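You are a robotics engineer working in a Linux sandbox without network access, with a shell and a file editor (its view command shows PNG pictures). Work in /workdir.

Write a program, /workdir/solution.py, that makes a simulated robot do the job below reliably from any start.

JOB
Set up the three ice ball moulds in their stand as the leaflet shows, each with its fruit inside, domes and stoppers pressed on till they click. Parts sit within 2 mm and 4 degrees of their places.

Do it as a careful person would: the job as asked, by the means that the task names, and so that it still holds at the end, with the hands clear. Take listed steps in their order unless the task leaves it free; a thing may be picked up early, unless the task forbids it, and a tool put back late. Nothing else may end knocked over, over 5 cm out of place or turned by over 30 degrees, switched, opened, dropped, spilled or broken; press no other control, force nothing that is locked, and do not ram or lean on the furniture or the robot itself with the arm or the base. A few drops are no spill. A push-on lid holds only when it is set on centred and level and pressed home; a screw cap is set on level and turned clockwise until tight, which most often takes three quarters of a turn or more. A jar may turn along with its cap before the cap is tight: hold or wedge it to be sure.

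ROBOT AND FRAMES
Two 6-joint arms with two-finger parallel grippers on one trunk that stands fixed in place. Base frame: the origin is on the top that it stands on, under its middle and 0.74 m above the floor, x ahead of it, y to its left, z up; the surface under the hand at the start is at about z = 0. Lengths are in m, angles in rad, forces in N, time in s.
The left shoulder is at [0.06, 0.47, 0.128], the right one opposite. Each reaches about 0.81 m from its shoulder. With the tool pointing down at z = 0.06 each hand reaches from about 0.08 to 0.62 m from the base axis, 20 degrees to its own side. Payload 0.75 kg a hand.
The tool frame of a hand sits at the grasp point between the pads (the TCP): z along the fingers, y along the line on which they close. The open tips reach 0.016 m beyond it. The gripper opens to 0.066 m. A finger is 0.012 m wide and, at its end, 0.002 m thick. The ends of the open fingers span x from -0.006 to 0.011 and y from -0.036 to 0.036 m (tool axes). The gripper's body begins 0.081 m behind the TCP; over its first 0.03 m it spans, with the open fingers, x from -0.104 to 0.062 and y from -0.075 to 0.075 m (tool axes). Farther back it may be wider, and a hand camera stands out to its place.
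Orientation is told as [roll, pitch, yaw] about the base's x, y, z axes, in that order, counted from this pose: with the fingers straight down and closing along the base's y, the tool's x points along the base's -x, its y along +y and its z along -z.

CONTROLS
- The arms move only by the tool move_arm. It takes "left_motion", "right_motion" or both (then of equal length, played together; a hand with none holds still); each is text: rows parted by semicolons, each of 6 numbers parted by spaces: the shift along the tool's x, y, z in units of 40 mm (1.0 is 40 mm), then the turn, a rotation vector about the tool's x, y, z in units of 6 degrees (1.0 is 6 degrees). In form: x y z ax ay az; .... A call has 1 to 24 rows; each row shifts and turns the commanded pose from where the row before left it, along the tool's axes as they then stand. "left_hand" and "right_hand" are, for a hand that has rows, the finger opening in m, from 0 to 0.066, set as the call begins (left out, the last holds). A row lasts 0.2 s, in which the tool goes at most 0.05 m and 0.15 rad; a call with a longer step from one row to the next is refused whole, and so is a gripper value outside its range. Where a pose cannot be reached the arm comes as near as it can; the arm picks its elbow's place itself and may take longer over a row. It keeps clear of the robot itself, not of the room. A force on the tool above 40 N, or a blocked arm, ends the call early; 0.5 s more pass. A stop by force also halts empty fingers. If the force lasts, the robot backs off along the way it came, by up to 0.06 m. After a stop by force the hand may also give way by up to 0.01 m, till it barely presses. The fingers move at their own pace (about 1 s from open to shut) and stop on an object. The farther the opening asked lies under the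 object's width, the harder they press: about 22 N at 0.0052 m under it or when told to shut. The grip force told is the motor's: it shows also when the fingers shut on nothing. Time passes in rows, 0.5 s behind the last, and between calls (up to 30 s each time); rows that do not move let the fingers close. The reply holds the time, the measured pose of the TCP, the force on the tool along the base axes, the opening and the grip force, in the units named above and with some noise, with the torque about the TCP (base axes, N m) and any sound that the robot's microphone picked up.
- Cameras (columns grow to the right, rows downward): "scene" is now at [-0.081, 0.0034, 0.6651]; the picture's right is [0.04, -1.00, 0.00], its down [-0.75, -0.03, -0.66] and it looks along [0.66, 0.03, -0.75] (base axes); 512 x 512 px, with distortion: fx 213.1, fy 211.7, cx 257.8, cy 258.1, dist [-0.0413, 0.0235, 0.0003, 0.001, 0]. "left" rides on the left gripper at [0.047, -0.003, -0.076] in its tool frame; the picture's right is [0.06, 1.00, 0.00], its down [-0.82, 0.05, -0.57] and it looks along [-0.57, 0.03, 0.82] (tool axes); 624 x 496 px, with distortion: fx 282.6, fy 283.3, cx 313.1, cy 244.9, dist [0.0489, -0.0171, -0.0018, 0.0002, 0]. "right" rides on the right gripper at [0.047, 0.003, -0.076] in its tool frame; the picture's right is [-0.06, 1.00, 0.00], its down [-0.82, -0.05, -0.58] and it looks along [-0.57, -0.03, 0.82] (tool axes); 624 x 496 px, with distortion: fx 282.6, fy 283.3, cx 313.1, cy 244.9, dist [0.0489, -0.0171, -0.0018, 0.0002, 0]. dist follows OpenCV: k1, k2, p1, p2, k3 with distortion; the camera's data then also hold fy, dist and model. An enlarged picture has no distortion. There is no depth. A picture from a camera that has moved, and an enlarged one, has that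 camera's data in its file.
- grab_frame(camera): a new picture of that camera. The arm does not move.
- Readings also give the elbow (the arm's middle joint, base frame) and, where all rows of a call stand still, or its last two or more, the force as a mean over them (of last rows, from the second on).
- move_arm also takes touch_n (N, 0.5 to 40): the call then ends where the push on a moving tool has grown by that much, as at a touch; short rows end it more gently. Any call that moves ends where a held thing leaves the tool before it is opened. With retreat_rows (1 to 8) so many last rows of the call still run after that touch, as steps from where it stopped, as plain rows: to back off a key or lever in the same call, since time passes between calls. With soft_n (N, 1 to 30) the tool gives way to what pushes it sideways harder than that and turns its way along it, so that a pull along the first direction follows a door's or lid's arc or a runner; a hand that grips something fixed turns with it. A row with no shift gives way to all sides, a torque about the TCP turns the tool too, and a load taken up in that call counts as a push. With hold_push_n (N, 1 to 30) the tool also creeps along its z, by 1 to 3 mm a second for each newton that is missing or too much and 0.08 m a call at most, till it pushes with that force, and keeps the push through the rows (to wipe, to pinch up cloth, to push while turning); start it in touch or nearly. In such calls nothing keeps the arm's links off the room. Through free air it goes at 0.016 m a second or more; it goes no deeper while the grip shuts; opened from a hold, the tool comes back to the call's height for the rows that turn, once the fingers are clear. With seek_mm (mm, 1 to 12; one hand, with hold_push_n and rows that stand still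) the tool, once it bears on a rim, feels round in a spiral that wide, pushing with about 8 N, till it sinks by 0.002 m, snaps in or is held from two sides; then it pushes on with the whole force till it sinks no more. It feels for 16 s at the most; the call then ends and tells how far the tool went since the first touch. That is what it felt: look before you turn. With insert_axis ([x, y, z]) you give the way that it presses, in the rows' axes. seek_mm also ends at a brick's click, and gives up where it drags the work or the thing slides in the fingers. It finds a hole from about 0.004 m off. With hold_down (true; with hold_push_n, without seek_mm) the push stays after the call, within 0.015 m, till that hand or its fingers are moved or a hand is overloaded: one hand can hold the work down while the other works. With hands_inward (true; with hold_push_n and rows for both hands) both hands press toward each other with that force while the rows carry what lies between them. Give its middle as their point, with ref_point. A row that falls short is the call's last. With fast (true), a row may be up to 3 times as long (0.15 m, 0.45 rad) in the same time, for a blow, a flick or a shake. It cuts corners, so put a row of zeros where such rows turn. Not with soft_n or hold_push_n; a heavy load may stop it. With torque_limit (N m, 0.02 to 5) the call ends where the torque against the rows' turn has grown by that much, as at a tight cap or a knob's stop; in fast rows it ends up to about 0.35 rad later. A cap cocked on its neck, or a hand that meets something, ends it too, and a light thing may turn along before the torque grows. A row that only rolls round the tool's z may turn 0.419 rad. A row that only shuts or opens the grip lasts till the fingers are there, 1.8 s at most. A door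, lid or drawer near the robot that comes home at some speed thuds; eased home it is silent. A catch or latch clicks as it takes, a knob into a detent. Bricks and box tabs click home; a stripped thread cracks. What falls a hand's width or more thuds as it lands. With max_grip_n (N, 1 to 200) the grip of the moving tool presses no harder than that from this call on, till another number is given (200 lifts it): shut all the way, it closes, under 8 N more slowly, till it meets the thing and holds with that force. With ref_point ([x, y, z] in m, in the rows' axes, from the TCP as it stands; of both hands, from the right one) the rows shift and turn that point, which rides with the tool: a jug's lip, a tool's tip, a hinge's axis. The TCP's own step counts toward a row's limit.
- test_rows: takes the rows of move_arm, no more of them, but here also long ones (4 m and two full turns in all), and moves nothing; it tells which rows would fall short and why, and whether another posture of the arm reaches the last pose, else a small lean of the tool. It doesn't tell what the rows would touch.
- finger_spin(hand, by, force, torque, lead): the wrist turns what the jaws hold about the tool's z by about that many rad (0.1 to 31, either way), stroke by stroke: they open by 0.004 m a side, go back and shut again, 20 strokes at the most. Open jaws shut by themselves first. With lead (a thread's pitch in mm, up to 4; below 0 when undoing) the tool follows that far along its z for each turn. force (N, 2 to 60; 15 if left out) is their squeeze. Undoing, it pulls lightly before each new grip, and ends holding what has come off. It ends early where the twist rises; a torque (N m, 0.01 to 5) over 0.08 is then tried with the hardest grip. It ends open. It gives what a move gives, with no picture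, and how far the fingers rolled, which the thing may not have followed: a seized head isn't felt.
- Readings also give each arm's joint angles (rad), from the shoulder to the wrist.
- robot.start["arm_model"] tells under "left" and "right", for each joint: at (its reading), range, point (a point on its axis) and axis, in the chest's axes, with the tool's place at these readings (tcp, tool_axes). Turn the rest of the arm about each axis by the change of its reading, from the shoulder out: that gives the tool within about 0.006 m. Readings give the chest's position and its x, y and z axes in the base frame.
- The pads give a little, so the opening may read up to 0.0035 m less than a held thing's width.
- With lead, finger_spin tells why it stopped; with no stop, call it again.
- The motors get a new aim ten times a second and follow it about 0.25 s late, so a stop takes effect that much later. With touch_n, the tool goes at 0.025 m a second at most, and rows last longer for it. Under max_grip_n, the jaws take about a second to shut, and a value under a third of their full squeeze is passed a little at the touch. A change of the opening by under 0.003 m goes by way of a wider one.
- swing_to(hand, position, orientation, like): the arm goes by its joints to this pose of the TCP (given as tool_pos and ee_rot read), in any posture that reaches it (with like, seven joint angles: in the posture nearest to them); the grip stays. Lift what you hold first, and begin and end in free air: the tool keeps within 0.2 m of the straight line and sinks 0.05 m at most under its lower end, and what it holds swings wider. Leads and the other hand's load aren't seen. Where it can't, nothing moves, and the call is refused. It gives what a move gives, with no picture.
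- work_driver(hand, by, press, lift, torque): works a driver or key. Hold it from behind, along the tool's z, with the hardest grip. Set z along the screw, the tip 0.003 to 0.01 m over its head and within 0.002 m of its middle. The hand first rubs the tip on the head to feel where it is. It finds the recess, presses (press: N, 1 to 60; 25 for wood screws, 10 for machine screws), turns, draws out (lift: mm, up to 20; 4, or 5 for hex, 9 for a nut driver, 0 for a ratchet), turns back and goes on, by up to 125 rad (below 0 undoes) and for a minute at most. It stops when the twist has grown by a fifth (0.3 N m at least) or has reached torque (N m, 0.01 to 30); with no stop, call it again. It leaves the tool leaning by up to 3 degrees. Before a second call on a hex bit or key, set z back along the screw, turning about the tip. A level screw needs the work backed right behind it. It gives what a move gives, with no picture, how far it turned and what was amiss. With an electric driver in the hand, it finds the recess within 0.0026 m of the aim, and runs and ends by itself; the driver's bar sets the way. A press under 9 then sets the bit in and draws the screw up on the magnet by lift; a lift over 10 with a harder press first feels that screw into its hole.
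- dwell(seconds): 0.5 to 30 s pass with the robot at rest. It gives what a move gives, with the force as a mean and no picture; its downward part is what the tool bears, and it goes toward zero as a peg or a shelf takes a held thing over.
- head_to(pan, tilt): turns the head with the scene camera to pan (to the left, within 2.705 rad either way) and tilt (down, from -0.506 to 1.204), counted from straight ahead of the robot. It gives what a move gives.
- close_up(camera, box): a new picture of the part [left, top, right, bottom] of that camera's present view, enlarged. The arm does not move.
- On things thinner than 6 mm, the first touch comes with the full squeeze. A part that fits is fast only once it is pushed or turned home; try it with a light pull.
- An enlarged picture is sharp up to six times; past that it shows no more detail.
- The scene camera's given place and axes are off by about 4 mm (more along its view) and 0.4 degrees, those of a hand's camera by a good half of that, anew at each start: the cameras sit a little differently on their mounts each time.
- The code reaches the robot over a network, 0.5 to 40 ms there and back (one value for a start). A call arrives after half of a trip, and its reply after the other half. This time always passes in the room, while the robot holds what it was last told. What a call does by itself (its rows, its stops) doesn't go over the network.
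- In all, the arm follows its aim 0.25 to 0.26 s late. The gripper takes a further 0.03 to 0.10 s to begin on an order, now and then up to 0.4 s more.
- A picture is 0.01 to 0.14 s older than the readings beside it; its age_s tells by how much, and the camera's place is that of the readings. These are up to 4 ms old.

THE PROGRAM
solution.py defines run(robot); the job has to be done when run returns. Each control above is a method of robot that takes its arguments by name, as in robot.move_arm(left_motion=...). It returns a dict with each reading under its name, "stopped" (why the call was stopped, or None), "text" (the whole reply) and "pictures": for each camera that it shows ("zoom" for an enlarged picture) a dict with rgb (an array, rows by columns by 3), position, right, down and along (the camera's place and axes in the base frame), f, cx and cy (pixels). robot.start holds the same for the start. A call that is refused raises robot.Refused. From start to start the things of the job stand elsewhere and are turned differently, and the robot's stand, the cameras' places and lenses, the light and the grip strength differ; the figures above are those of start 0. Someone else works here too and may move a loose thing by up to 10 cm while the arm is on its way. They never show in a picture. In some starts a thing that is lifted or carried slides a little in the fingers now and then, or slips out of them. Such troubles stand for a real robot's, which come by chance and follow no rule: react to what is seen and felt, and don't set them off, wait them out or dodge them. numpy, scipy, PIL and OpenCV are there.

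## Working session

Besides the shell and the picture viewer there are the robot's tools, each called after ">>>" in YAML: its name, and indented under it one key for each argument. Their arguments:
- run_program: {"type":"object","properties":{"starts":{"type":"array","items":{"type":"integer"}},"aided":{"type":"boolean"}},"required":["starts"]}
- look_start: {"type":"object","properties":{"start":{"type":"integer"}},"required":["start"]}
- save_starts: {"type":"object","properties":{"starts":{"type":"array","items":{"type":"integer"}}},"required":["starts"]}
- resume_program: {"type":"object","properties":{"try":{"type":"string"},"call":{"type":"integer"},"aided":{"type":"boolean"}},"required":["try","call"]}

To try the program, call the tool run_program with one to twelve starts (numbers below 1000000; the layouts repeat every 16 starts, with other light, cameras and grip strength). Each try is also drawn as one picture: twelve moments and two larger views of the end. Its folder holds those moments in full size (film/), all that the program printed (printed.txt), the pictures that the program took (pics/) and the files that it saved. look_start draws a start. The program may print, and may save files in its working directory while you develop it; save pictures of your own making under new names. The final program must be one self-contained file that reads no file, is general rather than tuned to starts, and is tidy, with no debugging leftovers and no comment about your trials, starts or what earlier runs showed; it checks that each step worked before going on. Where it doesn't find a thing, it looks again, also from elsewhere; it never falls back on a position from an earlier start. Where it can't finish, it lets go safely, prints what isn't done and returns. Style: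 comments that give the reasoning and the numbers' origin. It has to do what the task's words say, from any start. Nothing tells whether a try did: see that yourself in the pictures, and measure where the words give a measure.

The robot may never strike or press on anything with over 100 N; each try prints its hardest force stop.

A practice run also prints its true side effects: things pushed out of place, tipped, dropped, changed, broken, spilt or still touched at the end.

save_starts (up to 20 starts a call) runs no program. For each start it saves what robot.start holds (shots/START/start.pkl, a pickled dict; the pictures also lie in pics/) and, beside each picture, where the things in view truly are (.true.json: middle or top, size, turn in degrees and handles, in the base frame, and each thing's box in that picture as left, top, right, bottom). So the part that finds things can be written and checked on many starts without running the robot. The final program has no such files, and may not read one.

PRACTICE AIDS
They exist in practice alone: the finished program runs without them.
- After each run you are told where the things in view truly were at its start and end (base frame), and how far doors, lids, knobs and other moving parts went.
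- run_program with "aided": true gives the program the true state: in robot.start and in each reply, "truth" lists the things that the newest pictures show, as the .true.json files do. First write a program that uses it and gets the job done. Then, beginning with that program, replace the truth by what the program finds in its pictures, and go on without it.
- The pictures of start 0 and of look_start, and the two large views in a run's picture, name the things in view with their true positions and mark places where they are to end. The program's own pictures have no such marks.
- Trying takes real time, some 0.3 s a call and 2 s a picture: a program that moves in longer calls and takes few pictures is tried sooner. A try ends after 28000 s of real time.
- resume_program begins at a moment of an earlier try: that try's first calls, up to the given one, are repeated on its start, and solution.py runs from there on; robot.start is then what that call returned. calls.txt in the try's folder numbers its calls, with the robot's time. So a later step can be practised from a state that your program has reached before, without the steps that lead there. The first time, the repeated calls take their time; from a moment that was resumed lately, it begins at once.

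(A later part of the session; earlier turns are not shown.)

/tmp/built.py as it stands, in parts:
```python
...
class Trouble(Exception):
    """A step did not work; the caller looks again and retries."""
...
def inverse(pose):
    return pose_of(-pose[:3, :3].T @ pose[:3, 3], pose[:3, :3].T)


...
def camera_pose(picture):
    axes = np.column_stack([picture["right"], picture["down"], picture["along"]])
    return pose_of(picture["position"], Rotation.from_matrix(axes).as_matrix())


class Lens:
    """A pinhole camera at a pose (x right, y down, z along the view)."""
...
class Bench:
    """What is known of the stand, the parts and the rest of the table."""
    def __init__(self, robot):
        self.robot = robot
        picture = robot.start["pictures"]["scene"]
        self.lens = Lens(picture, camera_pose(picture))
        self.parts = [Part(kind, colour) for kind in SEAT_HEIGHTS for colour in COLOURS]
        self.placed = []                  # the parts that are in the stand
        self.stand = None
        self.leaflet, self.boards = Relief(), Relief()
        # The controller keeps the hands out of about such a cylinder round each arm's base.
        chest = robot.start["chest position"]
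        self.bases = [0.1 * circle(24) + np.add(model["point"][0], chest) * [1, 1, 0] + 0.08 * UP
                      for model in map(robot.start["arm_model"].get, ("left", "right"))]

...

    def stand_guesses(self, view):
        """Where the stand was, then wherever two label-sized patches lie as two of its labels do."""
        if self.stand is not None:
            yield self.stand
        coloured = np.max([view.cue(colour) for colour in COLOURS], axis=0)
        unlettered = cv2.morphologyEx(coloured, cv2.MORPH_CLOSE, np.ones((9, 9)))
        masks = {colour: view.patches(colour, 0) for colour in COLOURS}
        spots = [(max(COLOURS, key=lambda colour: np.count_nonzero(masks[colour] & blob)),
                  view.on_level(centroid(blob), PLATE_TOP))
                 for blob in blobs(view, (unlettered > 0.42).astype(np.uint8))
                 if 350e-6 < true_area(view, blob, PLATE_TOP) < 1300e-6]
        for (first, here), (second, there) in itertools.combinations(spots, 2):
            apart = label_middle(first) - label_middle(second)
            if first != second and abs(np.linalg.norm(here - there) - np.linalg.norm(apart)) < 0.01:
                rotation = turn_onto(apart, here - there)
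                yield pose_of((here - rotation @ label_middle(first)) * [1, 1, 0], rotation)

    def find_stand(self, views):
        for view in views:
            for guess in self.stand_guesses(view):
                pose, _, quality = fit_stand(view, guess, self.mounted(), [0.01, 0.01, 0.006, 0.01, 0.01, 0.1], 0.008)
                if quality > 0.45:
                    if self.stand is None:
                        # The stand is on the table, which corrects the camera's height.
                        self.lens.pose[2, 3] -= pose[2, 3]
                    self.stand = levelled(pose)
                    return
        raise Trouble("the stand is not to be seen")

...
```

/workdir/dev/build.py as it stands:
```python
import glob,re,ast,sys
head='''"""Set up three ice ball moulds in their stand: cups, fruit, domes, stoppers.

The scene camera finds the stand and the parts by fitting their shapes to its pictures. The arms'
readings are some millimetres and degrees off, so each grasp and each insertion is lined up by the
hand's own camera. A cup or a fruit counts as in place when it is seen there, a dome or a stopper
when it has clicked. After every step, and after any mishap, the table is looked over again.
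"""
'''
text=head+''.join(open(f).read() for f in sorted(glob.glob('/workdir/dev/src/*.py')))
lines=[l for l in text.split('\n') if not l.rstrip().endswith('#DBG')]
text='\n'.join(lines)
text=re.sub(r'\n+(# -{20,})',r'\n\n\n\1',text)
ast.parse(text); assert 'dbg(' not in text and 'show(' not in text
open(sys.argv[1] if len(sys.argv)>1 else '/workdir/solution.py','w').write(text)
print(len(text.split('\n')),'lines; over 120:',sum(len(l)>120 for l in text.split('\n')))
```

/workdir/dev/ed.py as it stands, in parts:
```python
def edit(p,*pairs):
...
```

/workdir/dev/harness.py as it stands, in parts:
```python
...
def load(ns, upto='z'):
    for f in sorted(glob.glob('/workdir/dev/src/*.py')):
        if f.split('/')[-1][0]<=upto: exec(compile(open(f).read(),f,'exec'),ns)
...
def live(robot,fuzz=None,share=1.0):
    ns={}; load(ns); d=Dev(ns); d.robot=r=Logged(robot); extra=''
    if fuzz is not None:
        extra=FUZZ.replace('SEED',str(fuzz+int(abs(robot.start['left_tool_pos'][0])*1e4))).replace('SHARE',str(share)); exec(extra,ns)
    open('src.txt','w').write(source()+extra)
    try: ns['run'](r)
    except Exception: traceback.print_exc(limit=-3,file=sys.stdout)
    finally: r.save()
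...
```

```bash
cd /workdir; cat dev/src/e_hand.py dev/src/c_arm.py
```

```text
# ---------------------------------------------------------------- the hands

WHOLE_VIEW, NEAR_VIEW = [0, 0, 624, 496], [112, 0, 512, 318]      # the latter: what lies before the fingers
EASE = 4.5 * MM                           # opened by this much the fingers are free, and still fit into a cup
# Spread of the joints' reading errors (rad) and of the arm's place as the scene camera has it (m).
ERROR_SPREAD = np.array([13, 5, 8, 40, 23, 38, 7, 5, 4]) * 1e-3


def hand_outline(opening):
    """Points on the outside of the hand, in the tool frame, from the robot's data sheet."""
    fingers = [(x, opening / 2 + thick, 0.016 - back)
               for back in np.array([0, 5, 11, 19, 30, 44, 60, 78]) * MM
               for x in np.linspace(-3 * MM - 0.33 * back, 9 * MM + 0.19 * back, 3)
               for thick in (0, 2.5 * MM + 0.45 * back)]
    body = [(x, y, -0.081) for x in np.linspace(-0.104, 0.062, 8) for y in np.linspace(-0.075, 0.075, 7)]
    camera = [(0.064, y, -0.064) for y in (-0.021, 0, 0.021)]
    wrist = [(x, y, z) for x in (-0.07, 0, 0.07) for y in (-0.07, 0, 0.07) for z in (-0.13, -0.19)]
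    return np.vstack([fingers, np.array(fingers) * [1, -1, 1], body, camera, wrist])


class Hand(Arm):
    """An arm with its camera, and the part that it holds."""

    def __init__(self, robot, side):
        super().__init__(robot, side)
        self.told_mount = inverse(self.reading) @ camera_pose(robot.start["pictures"][side])
        self.mount = self.told_mount      # the camera in the tool frame
        self.calibrated = False
        self.held, self.grasp = None, None        # the part, and its pose in the tool frame
        # Parked here, the arm hides none of the work from the scene camera.
        self.rest = pose_of([0.33, 0.9 * self.shoulder[1], 0.25], TOOL_DOWN)

    def outline(self, opening):
        points = hand_outline(opening)
        return np.vstack([points] + [hull[::3] for hull in self.held.shape.placed(self.grasp)]) if self.held else points

    def play(self, poses, opening=None, **options):
        stopped = super().play(poses, opening, **options)
        if self.held and (self.opening < self.held.grip.width - 6 * MM or "left the tool" in (stopped or "")):
            part, self.held = self.held, None
            part.lost_at = self.pose[:3, 3]
            super().play([self.command], part.grip.width + EASE)
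            raise Trouble(f"the {part.name} slipped out of the fingers")
        return stopped

    def look(self, box=WHOLE_VIEW):
        picture = self.robot.close_up(camera=self.side, box=box)["pictures"]["zoom"]
        view = View(picture, self.pose @ self.mount)
        view.hidden |= view.cover([apply(self.pose, hull) for hull in finger_hulls(self.opening)], 4)
        return view

    def align_camera(self):
        """Correct the camera's mounting error by the fingers that it sees; returns whether it makes them out."""
        view = View(self.robot.close_up(camera=self.side, box=WHOLE_VIEW)["pictures"]["zoom"], self.told_mount)
        edges = finger_edges(self.opening)
        # The error is about 2 mm along each axis; one fit finds the fingers from some 4 mm off.
        fits = []
        for shift in np.vstack([np.zeros(3), 4.5 * circle(6), 5 * UP, -5 * UP, 9 * circle(12)]):
            pose, _ = refine(view, pose_of(shift * MM), lambda eye: [edges], view.eye, [0.003] * 6,
                             narrowing(25), np.eye(4))
            fits.append((support(view, pose, edges).mean(), pose))
            if fits[-1][0] > 0.9:
                break
        quality, pose = max(fits, key=lambda fit: fit[0])
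        dbg('fingers', self.side, quality, len(fits), pose[:3, 3] / MM, turn_vector(pose[:3, :3]) / DEG)  #DBG
        self.mount = inverse(pose) @ self.told_mount
        return quality > 0.7

    def learn(self, sights):
        """Fit the arm's errors to sights, each its joint readings and the tool's true pose.

        Returns the sights that then agree with it, to 3 mm and 1.2 degrees.
        """
        def misses(errors):
            self.offsets, self.shift = np.split(errors * ERROR_SPREAD, [6])
            poses = [(self.pose_at(joints), true) for joints, true in sights]
            gaps = [np.r_[(a - b)[:3, 3] / MM, turn_vector(a[:3, :3] @ b[:3, :3].T) / (0.4 * DEG)] for a, b in poses]
            return np.concatenate([errors] + gaps)

        left = misses(least_squares(misses, np.zeros(9), loss="soft_l1").x)[9:].reshape(-1, 6)
        return [sight for sight, gaps in zip(sights, left) if np.abs(gaps).max() < 3]

    def held_edges(self, eye, blends):
        outline, *inner = self.held.edges(eye)
        if self.held.kind != "stopper":
            return [outline] + inner
        # In the hand's shade its top may be darker than its wall, and its dome has its colour.
        plain = [Edges(edges.points, edges.tangents, bold=True) for edges in (outline, inner[0])]
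        return plain if blends else [outline, plain[1]]

    def see_held(self, view, blends=False, jolted=False):
        """Measure how the part sits in the fingers, and hide it in the view; returns whether it is made out.

        Where it `blends` with what lies behind it, it is only checked that it sits as before.
        """
        part, local = self.held, view.in_frame(self.pose)
        pivot, down = part.grip.height * UP, self.pose[:3, :3].T @ -UP

        def edges_of(eye):
            return self.held_edges(eye, blends)

        def fitted(start, spread, reach):
            grasp, _ = refine(local, start, edges_of, pivot, spread * np.repeat([MM, DEG], 3), narrowing(reach))
            groups = edges_of(apply(inverse(grasp), local.eye))
            borne = np.concatenate([support(local, grasp, edges) for edges in groups])
            return borne.sum() / (len(borne) + 5), grasp

        def fitting(fit):
            """A stopper's few edges fit in many poses; its outline has to cover its colour too."""
            if part.kind != "stopper":
                return fit[0]
            near = local.cover(Ball(48).placed(pose_of(apply(self.grasp, pivot) - 24 * MM * UP)))
            seen = view.patches(part.colour, 8) & near & ~view.hidden
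            return fit[0] + 2 * overlap(local.cover(part.shape.placed(fit[1])) & ~view.hidden, seen)

        # Flat pads centre it between them and square it to them; it is free to slide and to rock.
        # A stopper's picture tells its tilt only to some degrees; how it lay on the table tells more.
        free, unrocked = np.array([4, 0.6, 4, 1.5, 8, 1.5]), np.array([2, 0.4, 2, 0.3, 0.3, 0.3])
        fits = [fitted(self.grasp, unrocked, 6) if part.kind == "stopper" else fitted(self.grasp, free, 3)]
        enough = 0.5 if part.kind == "stopper" and not jolted else 0.8
        starts = [(0, 0, 12), (4, 0, 12), (-4, 0, 12), (8, 0, 12), (13, 0, 12), (0, 0, 28)]
        rocks = {"fruit": (), "stopper": (12, 24, 40, 56, 72)}.get(part.kind, (12, 24))
        if fits[0][0] < enough and not blends:
            for slid, rocked, reach in starts + [(0, sign * rock, 12) for rock in rocks for sign in (1, -1)]:
                start = self.grasp @ pose_of(pivot, turn(self.grasp[1, :3] * rocked * DEG)) @ pose_of(-pivot)
                fits.append(fitted(shifted(start, slid * MM * down), free, reach))
                if fits[-1][0] > 0.8:
                    break
        quality, grasp = max(fits, key=fitting)
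        dbg('  held', fits[0][0], quality, (apply(grasp, pivot) - apply(self.grasp, pivot)) / MM, turn_vector(grasp[:3, :3] @ self.grasp[:3, :3].T) / DEG)  #DBG
        if quality > 0.3 and not blends:
            # The smaller it looks, the worse that tells its distance; weigh it against how parts slide.
            moved, sight = (apply(grasp, pivot) - start for start in (apply(self.grasp, pivot), local.eye))
            likely = (1.2 * MM) ** 2 * np.eye(3) + (4 * MM) ** 2 * np.outer(down, down)
            error = (0.2 * MM) ** 2 * np.eye(3) + (25e-6 / part.shape.radius) ** 2 * np.outer(unit(sight), unit(sight))
            grasp = shifted(grasp, -error @ np.linalg.solve(likely + error, moved))
            dbg('   taken', (apply(grasp, pivot) - apply(self.grasp, pivot)) / MM)  #DBG
            self.grasp = grasp
        show(local, [(self.grasp, edges_of(apply(inverse(self.grasp), local.eye)))])  #DBG
        view.hidden |= local.cover(part.shape.placed(self.grasp), 4)
        return quality > (0.42 if blends else 0.3)

# ---------------------------------------------------------------- the arms

ROW_SHIFT, ROW_TURN = 0.04, 6 * DEG       # the units of a row of move_arm
FULL_OPEN = 0.066
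WALL_Y = -0.595                           # the room's wall, just beyond the right shoulder
# Joint friction and sag, from commands against readings: how far a command has to lead a joint
# whose angle rises, or one whose angle falls (rad).
LEAD_RISING = np.array([1, -3, -3, 3, 3, 3]) * 1e-3
LEAD_FALLING = np.array([-6, -34, -15, -2, -3, -7]) * 1e-3
PLAY = np.array([12, 10, 12, 16, 16, 12]) * 1e-3     # a step back by this much crosses a gear's play


class Arm:
    """One arm with its gripper.

    Joints are waist, shoulder, elbow, forearm roll, wrist pitch and wrist roll. Poses given to
    the moves are true poses. `offsets` (true joint angles minus read ones) and `shift`, both learnt
    from pictures of the stand, turn them into readings, and `lead` turns those into commands.
    """

    def __init__(self, robot, side):
        self.robot, self.side = robot, side
        model = robot.start["arm_model"][side]
        chest = np.array(robot.start["chest position"])
        points = np.array(model["point"]) + chest
        sense = np.sign(model["axis"][0][2])
        self.senses = np.array([sense, 1, 1, sense, 1, sense])
        self.limits = np.sort(np.delete(model["range"], 2, axis=0) * self.senses[:, None], axis=1)
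        self.shoulder, elbow, wrist = points[1], points[3], points[5]
        self.upper_arm = np.linalg.norm(elbow - self.shoulder)
        self.forearm = np.linalg.norm(wrist - elbow)
        self.hand = np.linalg.norm(model["tcp"] + chest - wrist)
        # The upper arm is cranked: the elbow lies this angle ahead of the shoulder's reading.
        reach = (elbow - self.shoulder) @ heading(sense * model["at"][0])
        self.crank = np.arctan2(reach, elbow[2] - self.shoulder[2]) - model["at"][1]
        self.offsets, self.shift, self.lead = np.zeros(6), np.zeros(3), np.zeros(6)
        self.ways = self.usual_lead = None        # the joints' directions and lead while settling at one place
        self.clicks, self.refused = 0, []
        self.note(robot.start)
        # Rows count from the commanded pose, which is known exactly only from a swing to a stop.
        self.command, self.exact = self.reading, False

    def note(self, reply):
        self.opening = reply[self.side + "_gripper_width"]
        self.force = np.array(reply[self.side + "_ft_force"])
        rotation = Rotation.from_euler("xyz", reply[self.side + "_ee_rot"]).as_matrix()
        self.reading = pose_of(reply[self.side + "_tool_pos"], rotation @ TOOL_DOWN)
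        # The tool's reading is steady to 0.1 mm, its place by the joints' readings only to 0.3 mm.
        joints = np.delete(reply[self.side + "_joint angles"], 2) * self.senses
        self.joints = joints + wrapped(self.solve(self.reading) - self.solve(self.forward(joints)))
        self.clicks += any(sound in str(reply.get("heard")) for sound in ("snap", "click"))

    # -- kinematics

    def forward(self, joints):
        across = np.array([0.0, 1.0, 0.0])
        waist = turn(UP * joints[0])
        elbow = self.shoulder + waist @ turn(across * (joints[1] + self.crank))[:, 2] * self.upper_arm
        forearm = waist @ turn(across * (joints[1] + joints[2]))
        tool = forearm @ turn(UP * joints[3]) @ turn(across * joints[4]) @ turn(UP * joints[5])
        return pose_of(elbow + forearm[:, 2] * self.forearm + tool[:, 2] * self.hand, tool)

    def solve(self, pose):
        """Joint angles for a pose, elbow up; a pose out of reach gives the stretched arm."""
        wrist = pose[:3, 3] - pose[:3, 2] * self.hand - self.shoulder
        cosine = np.clip((wrist @ wrist - self.upper_arm ** 2 - self.forearm ** 2)
                         / (2 * self.upper_arm * self.forearm), -1, 1)
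        bend = np.arccos(cosine)
        waist = np.arctan2(wrist[1], wrist[0])
        lean = (np.arctan2(np.hypot(wrist[0], wrist[1]), wrist[2])
                - np.arctan2(self.forearm * np.sin(bend), self.upper_arm + self.forearm * cosine))
        rest = (turn(UP * waist) @ turn([0, lean + bend, 0])).T @ pose[:3, :3]
        return np.array([waist, lean - self.crank, bend + self.crank, np.arctan2(rest[1, 2], rest[0, 2]),
                         np.arccos(np.clip(rest[2, 2], -1, 1)), np.arctan2(rest[2, 1], -rest[2, 0])])

    def strain(self, joints):
        """0 for an easy posture, growing toward awkward ones, infinite for those not to be taken."""
        # The back of the upper arm swings out behind the shoulder when the hand comes near.
        back = 0.3 * np.sin(joints[1]) - 0.02 * np.cos(joints[1])
        back_y = self.shoulder[1] + back * np.sin(joints[0]) - 0.03 * abs(np.cos(joints[0]))
        bend = joints[2] - self.crank
        margins = np.r_[joints - self.limits[:, 0], self.limits[:, 1] - joints]
        # Seen from above, the forearm has to stay clear of the scene camera's mast at the origin.
        reach = self.upper_arm * np.sin(joints[1] + self.crank) + self.forearm * np.sin(joints[1] + joints[2])
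        out = heading(joints[0])
        by_mast = np.linalg.norm((self.shoulder + out * np.clip(-self.shoulder @ out, 0, reach))[:2])
        if (back_y < WALL_Y or by_mast < 0.085 or margins.min() < 0.13 or bend < 0.4 or joints[4] < 0.3
                or abs(joints[3]) > 1.5):
            return np.inf
        # A nearly straight elbow or wrist follows its command badly.
        return (4 * max(0, 0.9 - bend) ** 2 + 4 * max(0, 0.7 - joints[4]) ** 2
                + 10 * max(0, 0.3 - margins.min()) + 0.3 * joints[3] ** 2 + 0.02 * joints[5] ** 2)

    def pose_at(self, joints):
        return shifted(self.forward(joints + self.offsets), self.shift)

    def joints_for(self, pose):
        return self.solve(shifted(pose, -self.shift)) - self.offsets

    def at_height(self, joints, height):
        """The joints with the tool shifted to that height; at a joint's limit, it leans or falls short."""
        pose = self.pose_at(joints)
        lifted = joints + wrapped(self.joints_for(shifted(pose, UP * (height - pose[2, 3]))) - joints)
        least = np.maximum(self.limits[:, 0] + 0.08, [-np.inf, -np.inf, self.crank + 0.3, -np.inf, 0.2, -np.inf])
        return np.clip(lifted, least, self.limits[:, 1] - 0.08)

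    @property
    def pose(self):
        """Where the tool is believed to be."""
        return self.pose_at(self.joints)

    # -- moves

    def rows(self, poses):
        steps = [inverse(a) @ b for a, b in zip([self.command] + poses, poses)]
        rows = [np.r_[step[:3, 3] / ROW_SHIFT, turn_vector(step[:3, :3]) / ROW_TURN] for step in steps]
        return {self.side + "_motion": ";".join(" ".join(f"{value:.5f}" for value in row) for row in rows)}

    def play(self, poses, opening=None, **options):
        """Send the commanded poses as one row each; returns why the arm stopped, or None."""
        if opening is not None:
            options[self.side + "_hand"] = float(np.clip(opening, 0, FULL_OPEN))
        for first in range(0, len(poses), 24):
            batch = poses[first:first + 24]
            reply = self.robot.move_arm(**self.rows(batch), **options)
            self.note(reply)
            self.command = batch[-1]
            stopped = reply["stopped"] or "out of reach" in reply["text"] and "it is not where it was sent"
            if stopped or "hold_push_n" in options:
                self.command, self.exact, self.lead, self.ways = self.reading, False, np.zeros(6), None
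                return stopped or None
        return None

    def allows(self, poses):
        """Whether the controller, which also keeps the robot off itself, would go through these poses."""
        stations = [self.joints_for(pose) for pose in poses]
        lead_in = [self.at_height(joints, 0.22) for joints in np.linspace(self.joints, stations[0], 4)[1:]]
        reply = self.robot.test_rows(**self.rows([self.forward(joints) for joints in lead_in + stations]))
        return not reply.get(self.side + " hand would fall short")

    def was_refused(self, pose):
        near = [other for other in self.refused if np.linalg.norm((pose - other)[:3, 3]) < 0.012]
        return any(gap_between(pose, other)[1] < 18 * DEG for other in near)

    def poses_along(self, commands, stride):
        """Commanded poses that pass the given joint angles, within the limits of a row."""
        poses, joints = [], self.solve(self.command)
        for command in commands:
            fine = [self.forward(q) for q in np.linspace(joints, command, 5)]
            need = max(max(shift / stride, angle / 0.135) for shift, angle in map(gap_between, fine, fine[1:]))
            count = int(np.ceil(4 * need - 1e-3))
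            poses += [self.forward(q) for q in np.linspace(joints, command, count + 1)[1:]]
            joints = command
        return poses or [self.command]

    def swing(self, pose):
        """An absolute move in free air; after it the commanded pose is known again."""
        self.lead, self.ways = (LEAD_RISING + LEAD_FALLING) / 2, None
        joints = self.joints_for(pose) + self.lead
        command = self.forward(joints)
        angles = Rotation.from_matrix(command[:3, :3] @ TOOL_DOWN).as_euler("xyz")
        reply = self.robot.swing_to(hand=self.side, position=command[:3, 3].tolist(), orientation=angles.tolist(),
                                    like=np.insert(joints * self.senses, 2, 0).tolist())
        self.note(reply)
        self.command, self.exact = (self.reading, False) if reply["stopped"] else (command, True)

    def follow(self, poses, stride=0.045, **options):
        """Pass the poses by the joints, leading each joint by its friction."""
        commands, joints, self.ways = [], self.joints, None
        for goal in map(self.joints_for, poses):
            step = goal - joints
            lead = np.where(np.abs(step) < 3e-3, self.lead, np.where(step > 0, LEAD_RISING, LEAD_FALLING))
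            if np.abs(lead - self.lead).max() > 8e-3:
                commands.append(joints + lead)
            commands.append(goal + lead)
            joints, self.lead = goal, lead
        stopped = self.play(self.poses_along(commands, stride), **options)
        if stopped:
            raise Trouble(f"the {self.side} arm was stopped on its way: {stopped}")

    def settle(self, pose, way_in, **options):
        """Come to the pose with each joint last moving as it will on the way further in.

        Friction and gear play then stand the same after every such approach and all through the
        next move, so what a picture shows here can be corrected to about a millimetre.
        """
        goal = self.joints_for(pose)
        if self.ways is None:
            self.ways = np.where(self.joints_for(shifted(pose, 0.02 * way_in)) - goal > -2e-3, 1, -1)
            self.usual_lead = np.where(self.ways > 0, LEAD_RISING, LEAD_FALLING)
        lead, back = self.usual_lead, self.joints_for(shifted(pose, -0.008 * way_in)) - self.ways * PLAY
        commands = [back + lead - self.ways * (LEAD_RISING - LEAD_FALLING), back + lead]
        approach = [self.forward(goal + lead + share * (back - goal)) for share in (0.6, 0.3, 0.1, 0, 0, 0)]
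        stopped = self.play(self.poses_along(commands, 0.02) + approach, **options)
        if stopped:
            raise Trouble(f"the {self.side} arm was stopped near its goal: {stopped}")
        self.lead = self.solve(self.command) - self.joints
        # A third of a miss is chance, and does not come again in the next approach.
        self.usual_lead = lead + 0.65 * (self.lead - lead)

    def slide(self, pose, stride=0.005, **options):
        """A short straight move that keeps the present lead; returns why it stopped, or None."""
        goal = self.forward(self.joints_for(pose) + self.lead)
        shift, angle = gap_between(self.command, goal)
        count = max(1, int(np.ceil(max(shift / stride, angle / 0.06))))
        return self.play([blend(self.command, goal, (k + 1) / count) for k in range(count)], **options)

    def seek(self, way_in, force):
        """Feel round in a spiral until the held thing sinks in, and then push it home."""
        axis = (self.pose[:3, :3].T @ way_in).tolist()
        if not self.play([self.command] * 2, hold_push_n=force, seek_mm=4, insert_axis=axis):
            # A search that runs out leaves the commanded pose deep in the work; a stop resets it.
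            self.slide(shifted(self.pose, 0.008 * way_in), stride=0.002, touch_n=1)

    def grip(self, opening, **options):
        self.play([self.command], opening, **options)
```

```bash
cd /workdir; cat dev/src/a_base.py; sed -n 1,140p dev/src/b_vision.py; cat dev/live.py dev/fuzz.py
```

```text
import collections
import contextlib
import copy
import itertools

import cv2
import numpy as np
from scipy.optimize import least_squares
from scipy.spatial.transform import Rotation

MM = 0.001
DEG = np.pi / 180
UP = np.array([0.0, 0.0, 1.0])
TOOL_DOWN = np.diag([-1.0, 1.0, -1.0])    # the tool's axes at roll = pitch = yaw = 0


class Trouble(Exception):
    """A step did not work; the caller looks again and retries."""


# ---------------------------------------------------------------- poses (4 x 4, base frame)

def unit(vector):
    vector = np.asarray(vector, float)
    return vector / np.maximum(np.linalg.norm(vector, axis=-1, keepdims=True), 1e-12)


def turn(rotation_vector):
    return cv2.Rodrigues(np.asarray(rotation_vector, float))[0]


def turn_vector(rotation):
    return Rotation.from_matrix(rotation).as_rotvec()


def pose_of(position=(0, 0, 0), rotation=np.eye(3)):
    pose = np.eye(4)
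    pose[:3, :3], pose[:3, 3] = rotation, position
    return pose


def inverse(pose):
    return pose_of(-pose[:3, :3].T @ pose[:3, 3], pose[:3, :3].T)


def apply(pose, points):
    return np.asarray(points) @ pose[:3, :3].T + pose[:3, 3]


def shifted(pose, shift):
    return pose_of(pose[:3, 3] + shift, pose[:3, :3])


def angle_between(a, b):
    return np.arctan2(np.linalg.norm(np.cross(a, b)), np.dot(a, b))


def turn_onto(a, b):
    """The shortest rotation that takes direction a to direction b."""
    normal = np.cross(a, b)
    if np.linalg.norm(normal) < 1e-9:
        normal = np.cross(a, [0.6, 0.8, 0.1])
    return turn(unit(normal) * angle_between(a, b))


def gap_between(a, b):
    """Distance and angle between two poses."""
    return np.linalg.norm(a[:3, 3] - b[:3, 3]), np.linalg.norm(turn_vector(a[:3, :3].T @ b[:3, :3]))


def blend(a, b, share):
    rotation = a[:3, :3] @ turn(share * turn_vector(a[:3, :3].T @ b[:3, :3]))
    return pose_of(a[:3, 3] + share * (b[:3, 3] - a[:3, 3]), rotation)


def heading(azimuth):
    return np.array([np.cos(azimuth), np.sin(azimuth), 0.0])


def circle(count):
    """Points on the unit circle about z."""
    angles = np.arange(count) * 2 * np.pi / count
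    return np.c_[np.cos(angles), np.sin(angles), np.zeros(count)]


def wrapped(angle):
    return (angle + np.pi) % (2 * np.pi) - np.pi

# ---------------------------------------------------------------- pictures

def ramp(values, low, high):
    return np.clip((values - low) / (high - low), 0, 1)


def sample(image, pixels):
    """The image's values at pixels of any shape (..., 2), interpolated."""
    flat = pixels.reshape(-1, pixels.shape[-2], 2).astype(np.float32)
    values = cv2.remap(image, flat[..., 0], flat[..., 1], cv2.INTER_LINEAR, borderMode=cv2.BORDER_REPLICATE)
    return values.reshape(pixels.shape[:-1] + image.shape[2:])


def camera_pose(picture):
    axes = np.column_stack([picture["right"], picture["down"], picture["along"]])
    return pose_of(picture["position"], Rotation.from_matrix(axes).as_matrix())


class Lens:
    """A pinhole camera at a pose (x right, y down, z along the view)."""

    def __init__(self, picture, pose):
        self.pose, self.focal = pose, picture["f"]
        self.centre = np.array([picture["cx"], picture["cy"]])
        self.size = np.array(np.shape(picture["rgb"])[1::-1])

    @property
    def eye(self):
        return self.pose[:3, 3]

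    def project(self, points):
        local = (np.asarray(points) - self.eye) @ self.pose[:3, :3]
        return local[..., :2] / np.maximum(local[..., 2:], 0.005) * self.focal + self.centre

    def rays(self, pixels):
        flat = (np.asarray(pixels, float) - self.centre) / self.focal
        return unit(np.concatenate([flat, np.ones_like(flat[..., :1])], axis=-1)) @ self.pose[:3, :3].T

    def on_level(self, pixels, height):
        rays = self.rays(pixels)
        return self.eye + rays * (height - self.eye[2]) / np.minimum(rays[..., 2:], -0.05)

    def scale(self, point):
        """Pixels per metre at a point."""
        return self.focal / max((point - self.eye) @ self.pose[:3, 2], 0.02)

    def box_around(self, points):
        pixels = self.project(points)
        corners = np.clip([pixels.min(axis=0), pixels.max(axis=0)], 0, self.size)
        return [int(value) for value in corners.ravel()]


class View(Lens):
    """An enlarged picture (these have no distortion), with what is derived from it."""

    def __init__(self, picture, pose):
        super().__init__(picture, pose)
        self.rgb = cv2.GaussianBlur(np.asarray(picture["rgb"], np.float32), (0, 0), 0.8)
        self.hidden = self.blank()        # pixels that show the fingers or the thing they hold
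        self.hidden[:2] = self.hidden[-2:] = self.hidden[:, :2] = self.hidden[:, -2:] = 1
        self.cues = {}

    def in_frame(self, frame):
        """The same picture, for things whose poses are told in that frame."""
        view = copy.copy(self)
        view.pose = inverse(frame) @ self.pose
        return view

    def blank(self):
        return np.zeros(self.rgb.shape[:2], np.uint8)

    def cover(self, hulls, grow=0):
        """The mask of convex bodies, each given by points in the base frame."""
        mask = self.blank()
        for points in hulls:
            pixels = np.clip(self.project(points), -4000, 4000)
            cv2.fillConvexPoly(mask, cv2.convexHull(np.round(pixels * 8).astype(np.int32)), 1, shift=3)
        return cv2.dilate(mask, np.ones((2 * grow + 1,) * 2)) if grow else mask

    def cue(self, name):
        """An image that is higher, by about 1, on things of that sort than around them."""
        if name not in self.cues:
            self.cues[name] = self.make_cue(name).astype(np.float32)
        return self.cues[name]

    def make_cue(self, name):
        # Ratios of the channels hardly change with shade and exposure. Wood has a redness of
        # about 0.25 and a yellowness of 0.35; pink 0.7 and -0.3; blue -0.45 for both; teal -0.9 and 0.
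        red, green, blue = np.moveaxis(np.log(self.rgb + 12), 2, 0)
        redness, yellowness = red - green, green - blue
        if name == "blue":
            return ramp(-redness - 2 * yellowness, -0.2, 0.6) * ramp(redness, 0.4, 0.15)
        if name == "pink":
            return ramp(redness - 1.5 * yellowness, 0.05, 0.5) * ramp(redness, -0.05, 0.12)
        if name == "teal":
            return ramp(-redness, -0.05, 0.45)
        if name == "red":
            return ramp(redness, 0.4, 0.9)
        if name == "yellow":
            return 4 * yellowness
        if name == "grey":
            return 4 * (blue - red)
        return {"bright": 6, "dark": -2}[name] * np.log(self.rgb.mean(axis=2) + 12)

    def patches(self, colour, reach):
        """The mask of what has a silicone part's colour (pink takes in the cherry too)."""
        if colour == "pink":
            return (self.cue("pink") > 0.6).astype(np.uint8)
        hue, saturation, value = np.moveaxis(cv2.cvtColor(self.rgb, cv2.COLOR_RGB2HSV), 2, 0)
        low, high = (199, 255) if colour == "blue" else (135, 199)
        sure = ((hue >= low) & (hue < high) & (saturation * value > 0.22 * (value + 30))).astype(np.uint8)
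        # A wall seen at a glancing angle mirrors the wood and turns greyish.
        near = cv2.distanceTransform(1 - sure, cv2.DIST_L2, 3) < reach
        return sure | (near & (self.cue(colour) > 0.3) & (saturation < 0.35))


# ---------------------------------------------------------------- shapes

class Edges:
    """Points on a body's visible edges, in its frame, with a step `across` each edge.

    The cue, if any, falls in that direction. Edges that are not `bold` have close neighbours, and
    are looked for only when the pose is nearly right.
    """

    def __init__(self, points, tangents, across=None, cue=None, bold=False, text=0):
        self.points, self.tangents, self.across = points, tangents, across
        self.cue, self.bold, self.text = cue, bold, text

    def only(self, keep):
        across = None if self.across is None else self.across[keep]
        return Edges(self.points[keep], self.tangents[keep], across, self.cue, self.bold, self.text)

    def moved(self, pose):
        across = None if self.across is None else self.across @ pose[:3, :3].T
        return Edges(apply(pose, self.points), self.tangents @ pose[:3, :3].T, across,
                     self.cue, self.bold, self.text)


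import sys; sys.path.insert(0,'/workdir/dev')
import harness
def run(robot): harness.live(robot)
import sys; sys.path.insert(0,'/workdir/dev')
import harness
def run(robot): harness.live(robot, fuzz=77, share=0.4)
```

```bash
cd /workdir/dev; python3 - <<'E'
import pickle,glob
p=sorted(glob.glob('/workdir/shots/*/start.pkl'))[0]
d=pickle.load(open(p,'rb')); print([k for k in d]); print(d['head pan, tilt'])
E
cat harness.py; cat ed.py
```

```text
['stopped', 'text', 'time', 'left_tool_pos', 'left_ee_rot', 'left_ft_force', 'left_moment', 'left_gripper_width', 'left_gripper_force', 'left_joint angles', 'left_elbow', 'right_tool_pos', 'right_ee_rot', 'right_ft_force', 'right_moment', 'right_gripper_width', 'right_gripper_force', 'right_joint angles', 'right_elbow', 'chest position', 'chest axes', 'head pan, tilt', 'pictures', 'arm_model']
[0.042, 0.848]
import pickle, numpy as np, cv2, glob, sys
def load(ns, upto='z'):
    for f in sorted(glob.glob('/workdir/dev/src/*.py')):
        if f.split('/')[-1][0]<=upto: exec(compile(open(f).read(),f,'exec'),ns)
class Logged:
    def __init__(s,robot):
        s._r=robot; s.start=robot.start; s.Refused=robot.Refused; s.tag=None; s.log=[]; s._add('start',{},robot.start)
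    def _add(s,name,k,r):
        r=dict(r); r['pictures']={c:{**p,'rgb':cv2.imencode('.png',np.asarray(p['rgb']))[1]} for c,p in r.get('pictures',{}).items()}
        s.log.append((name,k,r,s.tag))
    def __getattr__(s,name):
        def f(**k):
            r=getattr(s._r,name)(**k); s._add(name,k,r); return r
        return f
    def save(s):
        for i in range(0,len(s.log),100): pickle.dump(s.log[i:i+100],open(f'log{i//100:02d}.pkl','wb'))
def readlog(run):
    L=[l for f in sorted(glob.glob((f'/workdir/runs/{run}' if '/' not in run else run)+'/log*.pkl')) for l in pickle.load(open(f,'rb'))]
    for l in L:
        for p in l[2]['pictures'].values(): p['png']=p.pop('rgb')
    return L
def picture(l,key=None):
    p=l[2]['pictures']; p=dict(p[key] if key else list(p.values())[0]); p['rgb']=cv2.imdecode(p['png'],1); return p
import os,traceback,time
class Dev:
    """debug hooks shared by live runs and replays"""
    def __init__(s,ns,out='.'):
        s.ns=ns; s.n=0; s.out=out; s.im=None; s.robot=None; s.f=open(out+'/dbg.txt','w'); os.makedirs(out+'/dbg',exist_ok=True); ns['dbg']=s.dbg; ns['show']=s.show
    def dbg(s,*a):
        def f(x):
            if isinstance(x,np.ndarray): return '['+' '.join(f'{v:.1f}' if abs(x).max()>3.2 else f'{v:.2f}' for v in x.ravel())+']'
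            if isinstance(x,(float,np.floating)): return f'{x:.2f}'
            if isinstance(x,(list,tuple)): return '('+', '.join(map(f,x))+')'
            return str(x)
        print(len(s.robot.log)-1,*map(f,a),file=s.f,flush=True)
    def show(s,view,items,same=False):
        if not same: s.im=cv2.resize(np.clip(view.rgb,0,255).astype(np.uint8)[...,::-1],None,fx=1.5,fy=1.5)
        for pose,groups in items:
            for e in groups:
                for p in view.project(s.ns['apply'](pose,e.points)):
                    if (p>0).all() and (p<view.size-1).all() and not view.hidden[int(p[1]),int(p[0])]:
                        cv2.circle(s.im,tuple(int(v) for v in np.round(((p+.5)*1.5-.5)*8)),9,(0,255,0) if same else (0,255,255),-1,cv2.LINE_AA,3)
        cv2.imwrite(f'{s.out}/dbg/{len(s.robot.log)-1:03d}.jpg',s.im)
FUZZ='''
_rng=np.random.default_rng(SEED); _todo={}; _play=Arm.play
def _fuzzy(self,poses,opening=None,**o):
    p=getattr(self,'held',None)
    if p is None or o or opening is not None: return _play(self,poses,opening,**o)
    if p.name not in _todo: _todo[p.name]=int(_rng.integers(4,62)) if _rng.random()<SHARE else 10**6
    n=_todo[p.name]; _todo[p.name]-=len(poses)
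    if not 0<=n<len(poses): return _play(self,poses)
    if n: _play(self,poses[:n])
    dbg('FUZZ',p.name,self.pose[:3,3]/MM)
    _play(self,(poses[n:]+[poses[-1]]*3)[:3],self.opening+0.007); _play(self,[self.command],0.0)
    self.command,self.exact,self.lead,self.ways=self.reading,False,np.zeros(6),None
    return 'the held thing left the tool'
Arm.play=_fuzzy
'''
def live(robot,fuzz=None,share=1.0):
    ns={}; load(ns); d=Dev(ns); d.robot=r=Logged(robot); extra=''
    if fuzz is not None:
        extra=FUZZ.replace('SEED',str(fuzz+int(abs(robot.start['left_tool_pos'][0])*1e4))).replace('SHARE',str(share)); exec(extra,ns)
    open('src.txt','w').write(source()+extra)
    try: ns['run'](r)
    except Exception: traceback.print_exc(limit=-3,file=sys.stdout)
    finally: r.save()
class Replay:
    class Refused(Exception): pass
    def __init__(s,L):
        s.L=L; s.log=[]; s.start=s._next('start')
    def _next(s,name):
        l=s.L[len(s.log)]; assert l[0]==name,(len(s.log),l[0],name); s.log.append(l); r=dict(l[2]); r['pictures']={c:picture(l,c) for c in l[2]['pictures']}; return r
    def __getattr__(s,name): return lambda **k:s._next(name)

import types
def source(): return ''.join(open(f).read() for f in sorted(glob.glob('/workdir/dev/src/*.py')))
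def module(text=None):
    m=types.ModuleType('sol'); sys.modules['sol']=m
    if text is None: load(m.__dict__)
    else: exec(compile(text,'src.txt','exec'),m.__dict__)
    return m.__dict__
class Enough(BaseException): pass
def snapshots(run,calls,hook=None):
    """replay a run with its own source; pickle the job as it stands just before each call+1"""
    ns=module(open(f'/workdir/runs/{run}/src.txt').read()); ns['dbg']=ns['show']=lambda *a,**k:None
    r=Replay(readlog(run)); job=ns['Job'](r); nxt=r._next; os.makedirs('/workdir/dev/snap',exist_ok=True)
    def step(name):
        n=len(r.log)-1
        if n in calls:
            f=sys._getframe(); loc={}
            while f:
                if f.f_code.co_filename=='src.txt': loc.setdefault(f.f_code.co_name,{k:v for k,v in f.f_locals.items() if isinstance(v,(np.ndarray,float,int,ns['Part'],ns['Hand']))})
                f=f.f_back
            p=pickle.Pickler(open(f'/workdir/dev/snap/{run}_{n}.pkl','wb')); p.persistent_id=lambda o:'robot' if o is r else None; p.dump((job,loc))
            if n==max(calls): raise Enough
        return nxt(name)
    r._next=step
    if hook: hook(ns,job,r)
    try: job.do()
    except Enough: pass
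def restore(run,call,robot,out='.'):
    sys.modules["__main__"].Replay=Replay
    ns=module(); d=Dev(ns,out); d.robot=robot
    u=pickle.Unpickler(open(f'/workdir/dev/snap/{run}_{call}.pkl','rb')); u.persistent_load=lambda i:robot
    job,loc=u.load(); [p.__dict__.setdefault("snags",0) for p in job.bench.parts]; job.setbacks=(ns["Trouble"],robot.Refused,ValueError,cv2.error); return ns,job,loc
def resume(robot,run,call,fn):
    r=Logged(robot); ns,job,loc=restore(run,call,r)
    try: fn(ns,job,loc,r)
    except Exception: traceback.print_exc(limit=-3,file=sys.stdout)
    finally: r.save()
if __name__=='__main__': snapshots(sys.argv[1],[int(a) for a in sys.argv[2:]])
def edit(p,*pairs):
    p='/workdir/dev/src/'+p; s=open(p).read()
    for a,b in pairs:
        if isinstance(a,tuple):
            i=s.index(a[0]); j=s.index(a[1],i) if a[1] else len(s); s=s[:i]+b+s[j:]
        else:
            assert a in s,a; s=s.replace(a,b)
    open(p,'w').write(s)
```

```bash
cd /workdir/dev; python3 - <<'E'
from ed import edit
edit('d_bench.py',
('''        self.lens = Lens(picture, camera_pose(picture))
''','''        self.lens, self.told_camera = Lens(picture, camera_pose(picture)), camera_pose(picture)
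        self.head_turns = itertools.cycle([0.15, -0.15, 0])      # the table stays in view at each
'''),
('''    def stand_guesses(self, view):''','''    def turn_head(self):
        """Give the camera another place and angle; what was corrected of its pose turns with it."""
        pan, tilt = self.robot.start["head pan, tilt"]
        self.robot.head_to(pan=pan + next(self.head_turns), tilt=tilt)
        told = camera_pose(self.robot.grab_frame(camera="scene")["pictures"]["scene"])
        self.lens.pose, self.told_camera = told @ inverse(self.told_camera) @ self.lens.pose, told

    def stand_guesses(self, view):'''),
('''        raise Trouble("the stand is not to be seen")''','''        self.turn_head()
        raise Trouble("the stand is not to be seen")'''))
E
cat > headtest.py <<'E'
import sys; sys.path.insert(0,'/workdir/dev')
import harness
harness.FUZZ='''
_n=[0]; _g=Bench.stand_guesses
def _guesses(self,view):
    _n[0]+=1
    return [] if _n[0] in (1,2,3,10,11,12) else _g(self,view)
Bench.stand_guesses=_guesses
'''
def run(robot): harness.live(robot, fuzz=1)
E
cd ..; python3 dev/build.py /tmp/built.py; python3 dev/lint.py; cp dev/headtest.py solution.py
```

```text
2296 lines; over 120: 0
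undefined set()
```

>>> run_program:
  starts: [425,438,434]
  aided: true

```text
start 425: the program ran to its end; ended at 545 s after 391 calls; force stops 0; side effects: none; picture: runs/044_start425/film.png
truly, at the start (base frame, m): mould cup middle [0.202, 0.414, 0.024], turned -157.0 degrees; cherry middle [0.187, 0.202, 0.011], turned -145.0 degrees; mould cup middle [0.398, 0.13, 0.018], turned 77.0 degrees; melon ball middle [0.286, 0.27, 0.023], turned -61.0 degrees; mould cup middle [0.42, 0.354, 0.029], turned -114.0 degrees; green grape middle [0.404, 0.459, 0.01], turned -16.0 degrees; mould dome middle [0.354, -0.361, 0.028], turned 92.0 degrees; mould stopper middle [0.27, -0.137, 0.023], turned -92.0 degrees; mould dome middle [0.167, -0.336, 0.026], turned 142.0 degrees; mould stopper middle [0.45, -0.326, 0.012], turned 10.0 degrees; mould dome middle [0.175, -0.158, 0.027], turned 54.0 degrees; mould stopper middle [0.414, -0.032, 0.012], turned -90.0 degrees; dome board middle [0.291, -0.232, 0.01], turned -93.0 degrees; ice mould stand middle [0.28, 0.05, 0.012], turned -90.0 degrees; fruit board middle [0.325, 0.312, 0.007], turned -90.0 degrees; ice ball moulds leaflet middle [0.582, 0.054, 0.133], turned -89.0 degrees
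truly, at the end (base frame, m): mould cup middle [0.286, 0.126, 0.028], turned 145.0 degrees; mould cup middle [0.285, 0.051, 0.028], turned 63.0 degrees; melon ball middle [0.284, 0.051, 0.028], turned -14.0 degrees; mould cup middle [0.285, -0.026, 0.028], turned 156.0 degrees; green grape middle [0.285, -0.025, 0.026], turned -92.0 degrees; mould dome middle [0.286, 0.126, 0.06], turned -102.0 degrees; mould stopper middle [0.286, 0.126, 0.083], turned -76.0 degrees; mould dome middle [0.285, 0.051, 0.06], turned -26.0 degrees; mould stopper middle [0.285, 0.051, 0.083], turned 68.0 degrees; mould dome middle [0.285, -0.026, 0.06], turned -50.0 degrees; mould stopper middle [0.285, -0.026, 0.083], turned -88.0 degrees; fruit board middle [0.325, 0.312, 0.007], turned -90.0 degrees; dome board middle [0.291, -0.232, 0.01], turned -93.0 degrees; checked tea towel middle [0.267, 0.7, 0.019], its own corners [[0.354, 0.665, 0.01], [0.28, 0.741, 0.001], [0.174, 0.782, 0.001], [0.284, 0.634, 0.042]], 20% lying open; cocktail napkin middle [0.105, 0.698, 0.015], its own corners [[0.082, 0.72, 0.004], [0.071, 0.82, 0.001], [0.094, 0.636, 0.033], [0.187, 0.652, 0.001]], 32% lying open; ice mould stand middle [0.28, 0.05, 0.012], turned -90.0 degrees
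Looking again: the stand is not to be seen.
Looking again: the stand is not to be seen.
All three moulds are set up.

start 438: the program ran to its end; ended at 582 s after 397 calls; force stops 0; side effects: none; picture: runs/044_start438/film.png
truly, at the start (base frame, m): mould cup middle [0.27, 0.475, 0.018], turned -90.0 degrees; cherry middle [0.088, 0.199, 0.011], turned 27.0 degrees; mould cup middle [0.305, 0.164, 0.018], turned -16.0 degrees; melon ball middle [0.245, 0.4, 0.023], turned -127.0 degrees; mould cup middle [0.098, 0.337, 0.018], turned -37.0 degrees; green grape middle [0.27, 0.352, 0.021], turned -174.0 degrees; mould dome middle [0.085, -0.293, 0.021], turned 154.0 degrees; mould stopper middle [0.17, -0.33, 0.023], turned -96.0 degrees; mould dome middle [0.3, -0.133, 0.032], turned 44.0 degrees; mould stopper middle [0.152, -0.249, 0.023], turned -26.0 degrees; mould dome middle [0.103, -0.188, 0.028], turned 158.0 degrees; mould stopper middle [0.342, 0.04, 0.012], turned 125.0 degrees; fruit board middle [0.228, 0.318, 0.007], turned -90.0 degrees; dome board middle [0.22, -0.226, 0.01], turned -84.0 degrees; ice ball moulds leaflet middle [0.504, 0.067, 0.133], turned -89.0 degrees; ice mould stand middle [0.18, 0.05, 0.012], turned -90.0 degrees
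truly, at the end (base frame, m): mould cup middle [0.185, 0.127, 0.028], turned -167.0 degrees; mould cup middle [0.185, 0.051, 0.028], turned -32.0 degrees; melon ball middle [0.185, 0.051, 0.028], turned -172.0 degrees; mould cup middle [0.185, -0.025, 0.028], turned -7.0 degrees; green grape middle [0.185, -0.024, 0.026], turned 141.0 degrees; mould dome middle [0.185, 0.127, 0.06], turned -102.0 degrees; mould stopper middle [0.185, 0.127, 0.083], turned 37.0 degrees; mould dome middle [0.185, 0.051, 0.06], turned 58.0 degrees; mould stopper middle [0.185, 0.051, 0.083], turned 124.0 degrees; mould dome middle [0.185, -0.025, 0.06], turned 64.0 degrees; mould stopper middle [0.185, -0.025, 0.083], turned 126.0 degrees; fruit board middle [0.228, 0.318, 0.007], turned -90.0 degrees; dome board middle [0.22, -0.226, 0.01], turned -84.0 degrees; checked tea towel middle [0.167, 0.699, 0.019], its own corners [[0.254, 0.665, 0.01], [0.18, 0.741, 0.001], [0.074, 0.782, 0.001], [0.184, 0.634, 0.042]], 20% lying open; ice ball moulds leaflet middle [0.504, 0.067, 0.133], turned -89.0 degrees
Looking again: the stand is not to be seen.
Looking again: the stand is not to be seen.
All three moulds are set up.

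start 434: the program ran to its end; ended at 562 s after 397 calls; force stops 0; side effects: none; picture: runs/044_start434/film.png
truly, at the start (base frame, m): mould cup middle [0.211, 0.279, 0.026], turned -91.0 degrees; cherry middle [0.321, 0.343, 0.022], turned 35.0 degrees; mould cup middle [0.399, 0.121, 0.018], turned -32.0 degrees; melon ball middle [0.315, 0.281, 0.023], turned -96.0 degrees; mould cup middle [0.413, 0.474, 0.018], turned 62.0 degrees; green grape middle [0.191, 0.207, 0.01], turned 12.0 degrees; mould dome middle [0.214, -0.322, 0.032], turned -14.0 degrees; mould stopper middle [0.221, -0.193, 0.023], turned 82.0 degrees; mould dome middle [0.304, -0.319, 0.032], turned -144.0 degrees; mould stopper middle [0.416, -0.275, 0.009], turned -98.0 degrees; mould dome middle [0.183, 0.022, 0.021], turned -76.0 degrees; mould stopper middle [0.447, -0.174, 0.012], turned -155.0 degrees; dome board middle [0.3, -0.227, 0.01], turned -97.0 degrees; ice mould stand middle [0.28, 0.05, 0.012], turned -90.0 degrees; ice ball moulds leaflet middle [0.562, 0.08, 0.133], turned -89.0 degrees; fruit board middle [0.325, 0.318, 0.007], turned -90.0 degrees
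truly, at the end (base frame, m): mould cup middle [0.285, 0.126, 0.028], turned -46.0 degrees; cherry middle [0.285, 0.127, 0.027], turned 5.0 degrees; mould cup middle [0.285, 0.051, 0.028], turned -51.0 degrees; melon ball middle [0.285, 0.051, 0.028], turned -113.0 degrees; mould cup middle [0.285, -0.025, 0.028], turned -46.0 degrees; mould dome middle [0.285, 0.126, 0.06], turned -28.0 degrees; mould stopper middle [0.285, 0.126, 0.083], turned 54.0 degrees; mould dome middle [0.285, 0.051, 0.06], turned -98.0 degrees; mould stopper middle [0.285, 0.051, 0.083], turned 91.0 degrees; mould dome middle [0.285, -0.025, 0.06], turned -78.0 degrees; mould stopper middle [0.285, -0.025, 0.083], turned 144.0 degrees; fruit board middle [0.325, 0.318, 0.007], turned -90.0 degrees; dome board middle [0.3, -0.227, 0.01], turned -97.0 degrees; checked tea towel middle [0.267, 0.7, 0.019], its own corners [[0.354, 0.665, 0.01], [0.28, 0.741, 0.001], [0.174, 0.782, 0.001], [0.284, 0.634, 0.042]], 20% lying open; cocktail napkin middle [0.105, 0.698, 0.015], its own corners [[0.082, 0.72, 0.004], [0.071, 0.82, 0.001], [0.094, 0.636, 0.033], [0.187, 0.652, 0.001]], 32% lying open
Looking again: the stand is not to be seen.
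Looking again: the stand is not to be seen.
All three moulds are set up.
```

```bash
cd /workdir; cp dev/built_041.py solution.py; ls runs | tail -4
```

```text
043_start439
044_start425
044_start434
044_start438
```

```bash
cd /workdir; python3 dev/build.py; cp solution.py dev/built_045.py; rm -rf dev/src_045; cp -r dev/src dev/src_045; grep -n "truth\|open(" solution.py | head
```

```text
2296 lines; over 120: 0
```

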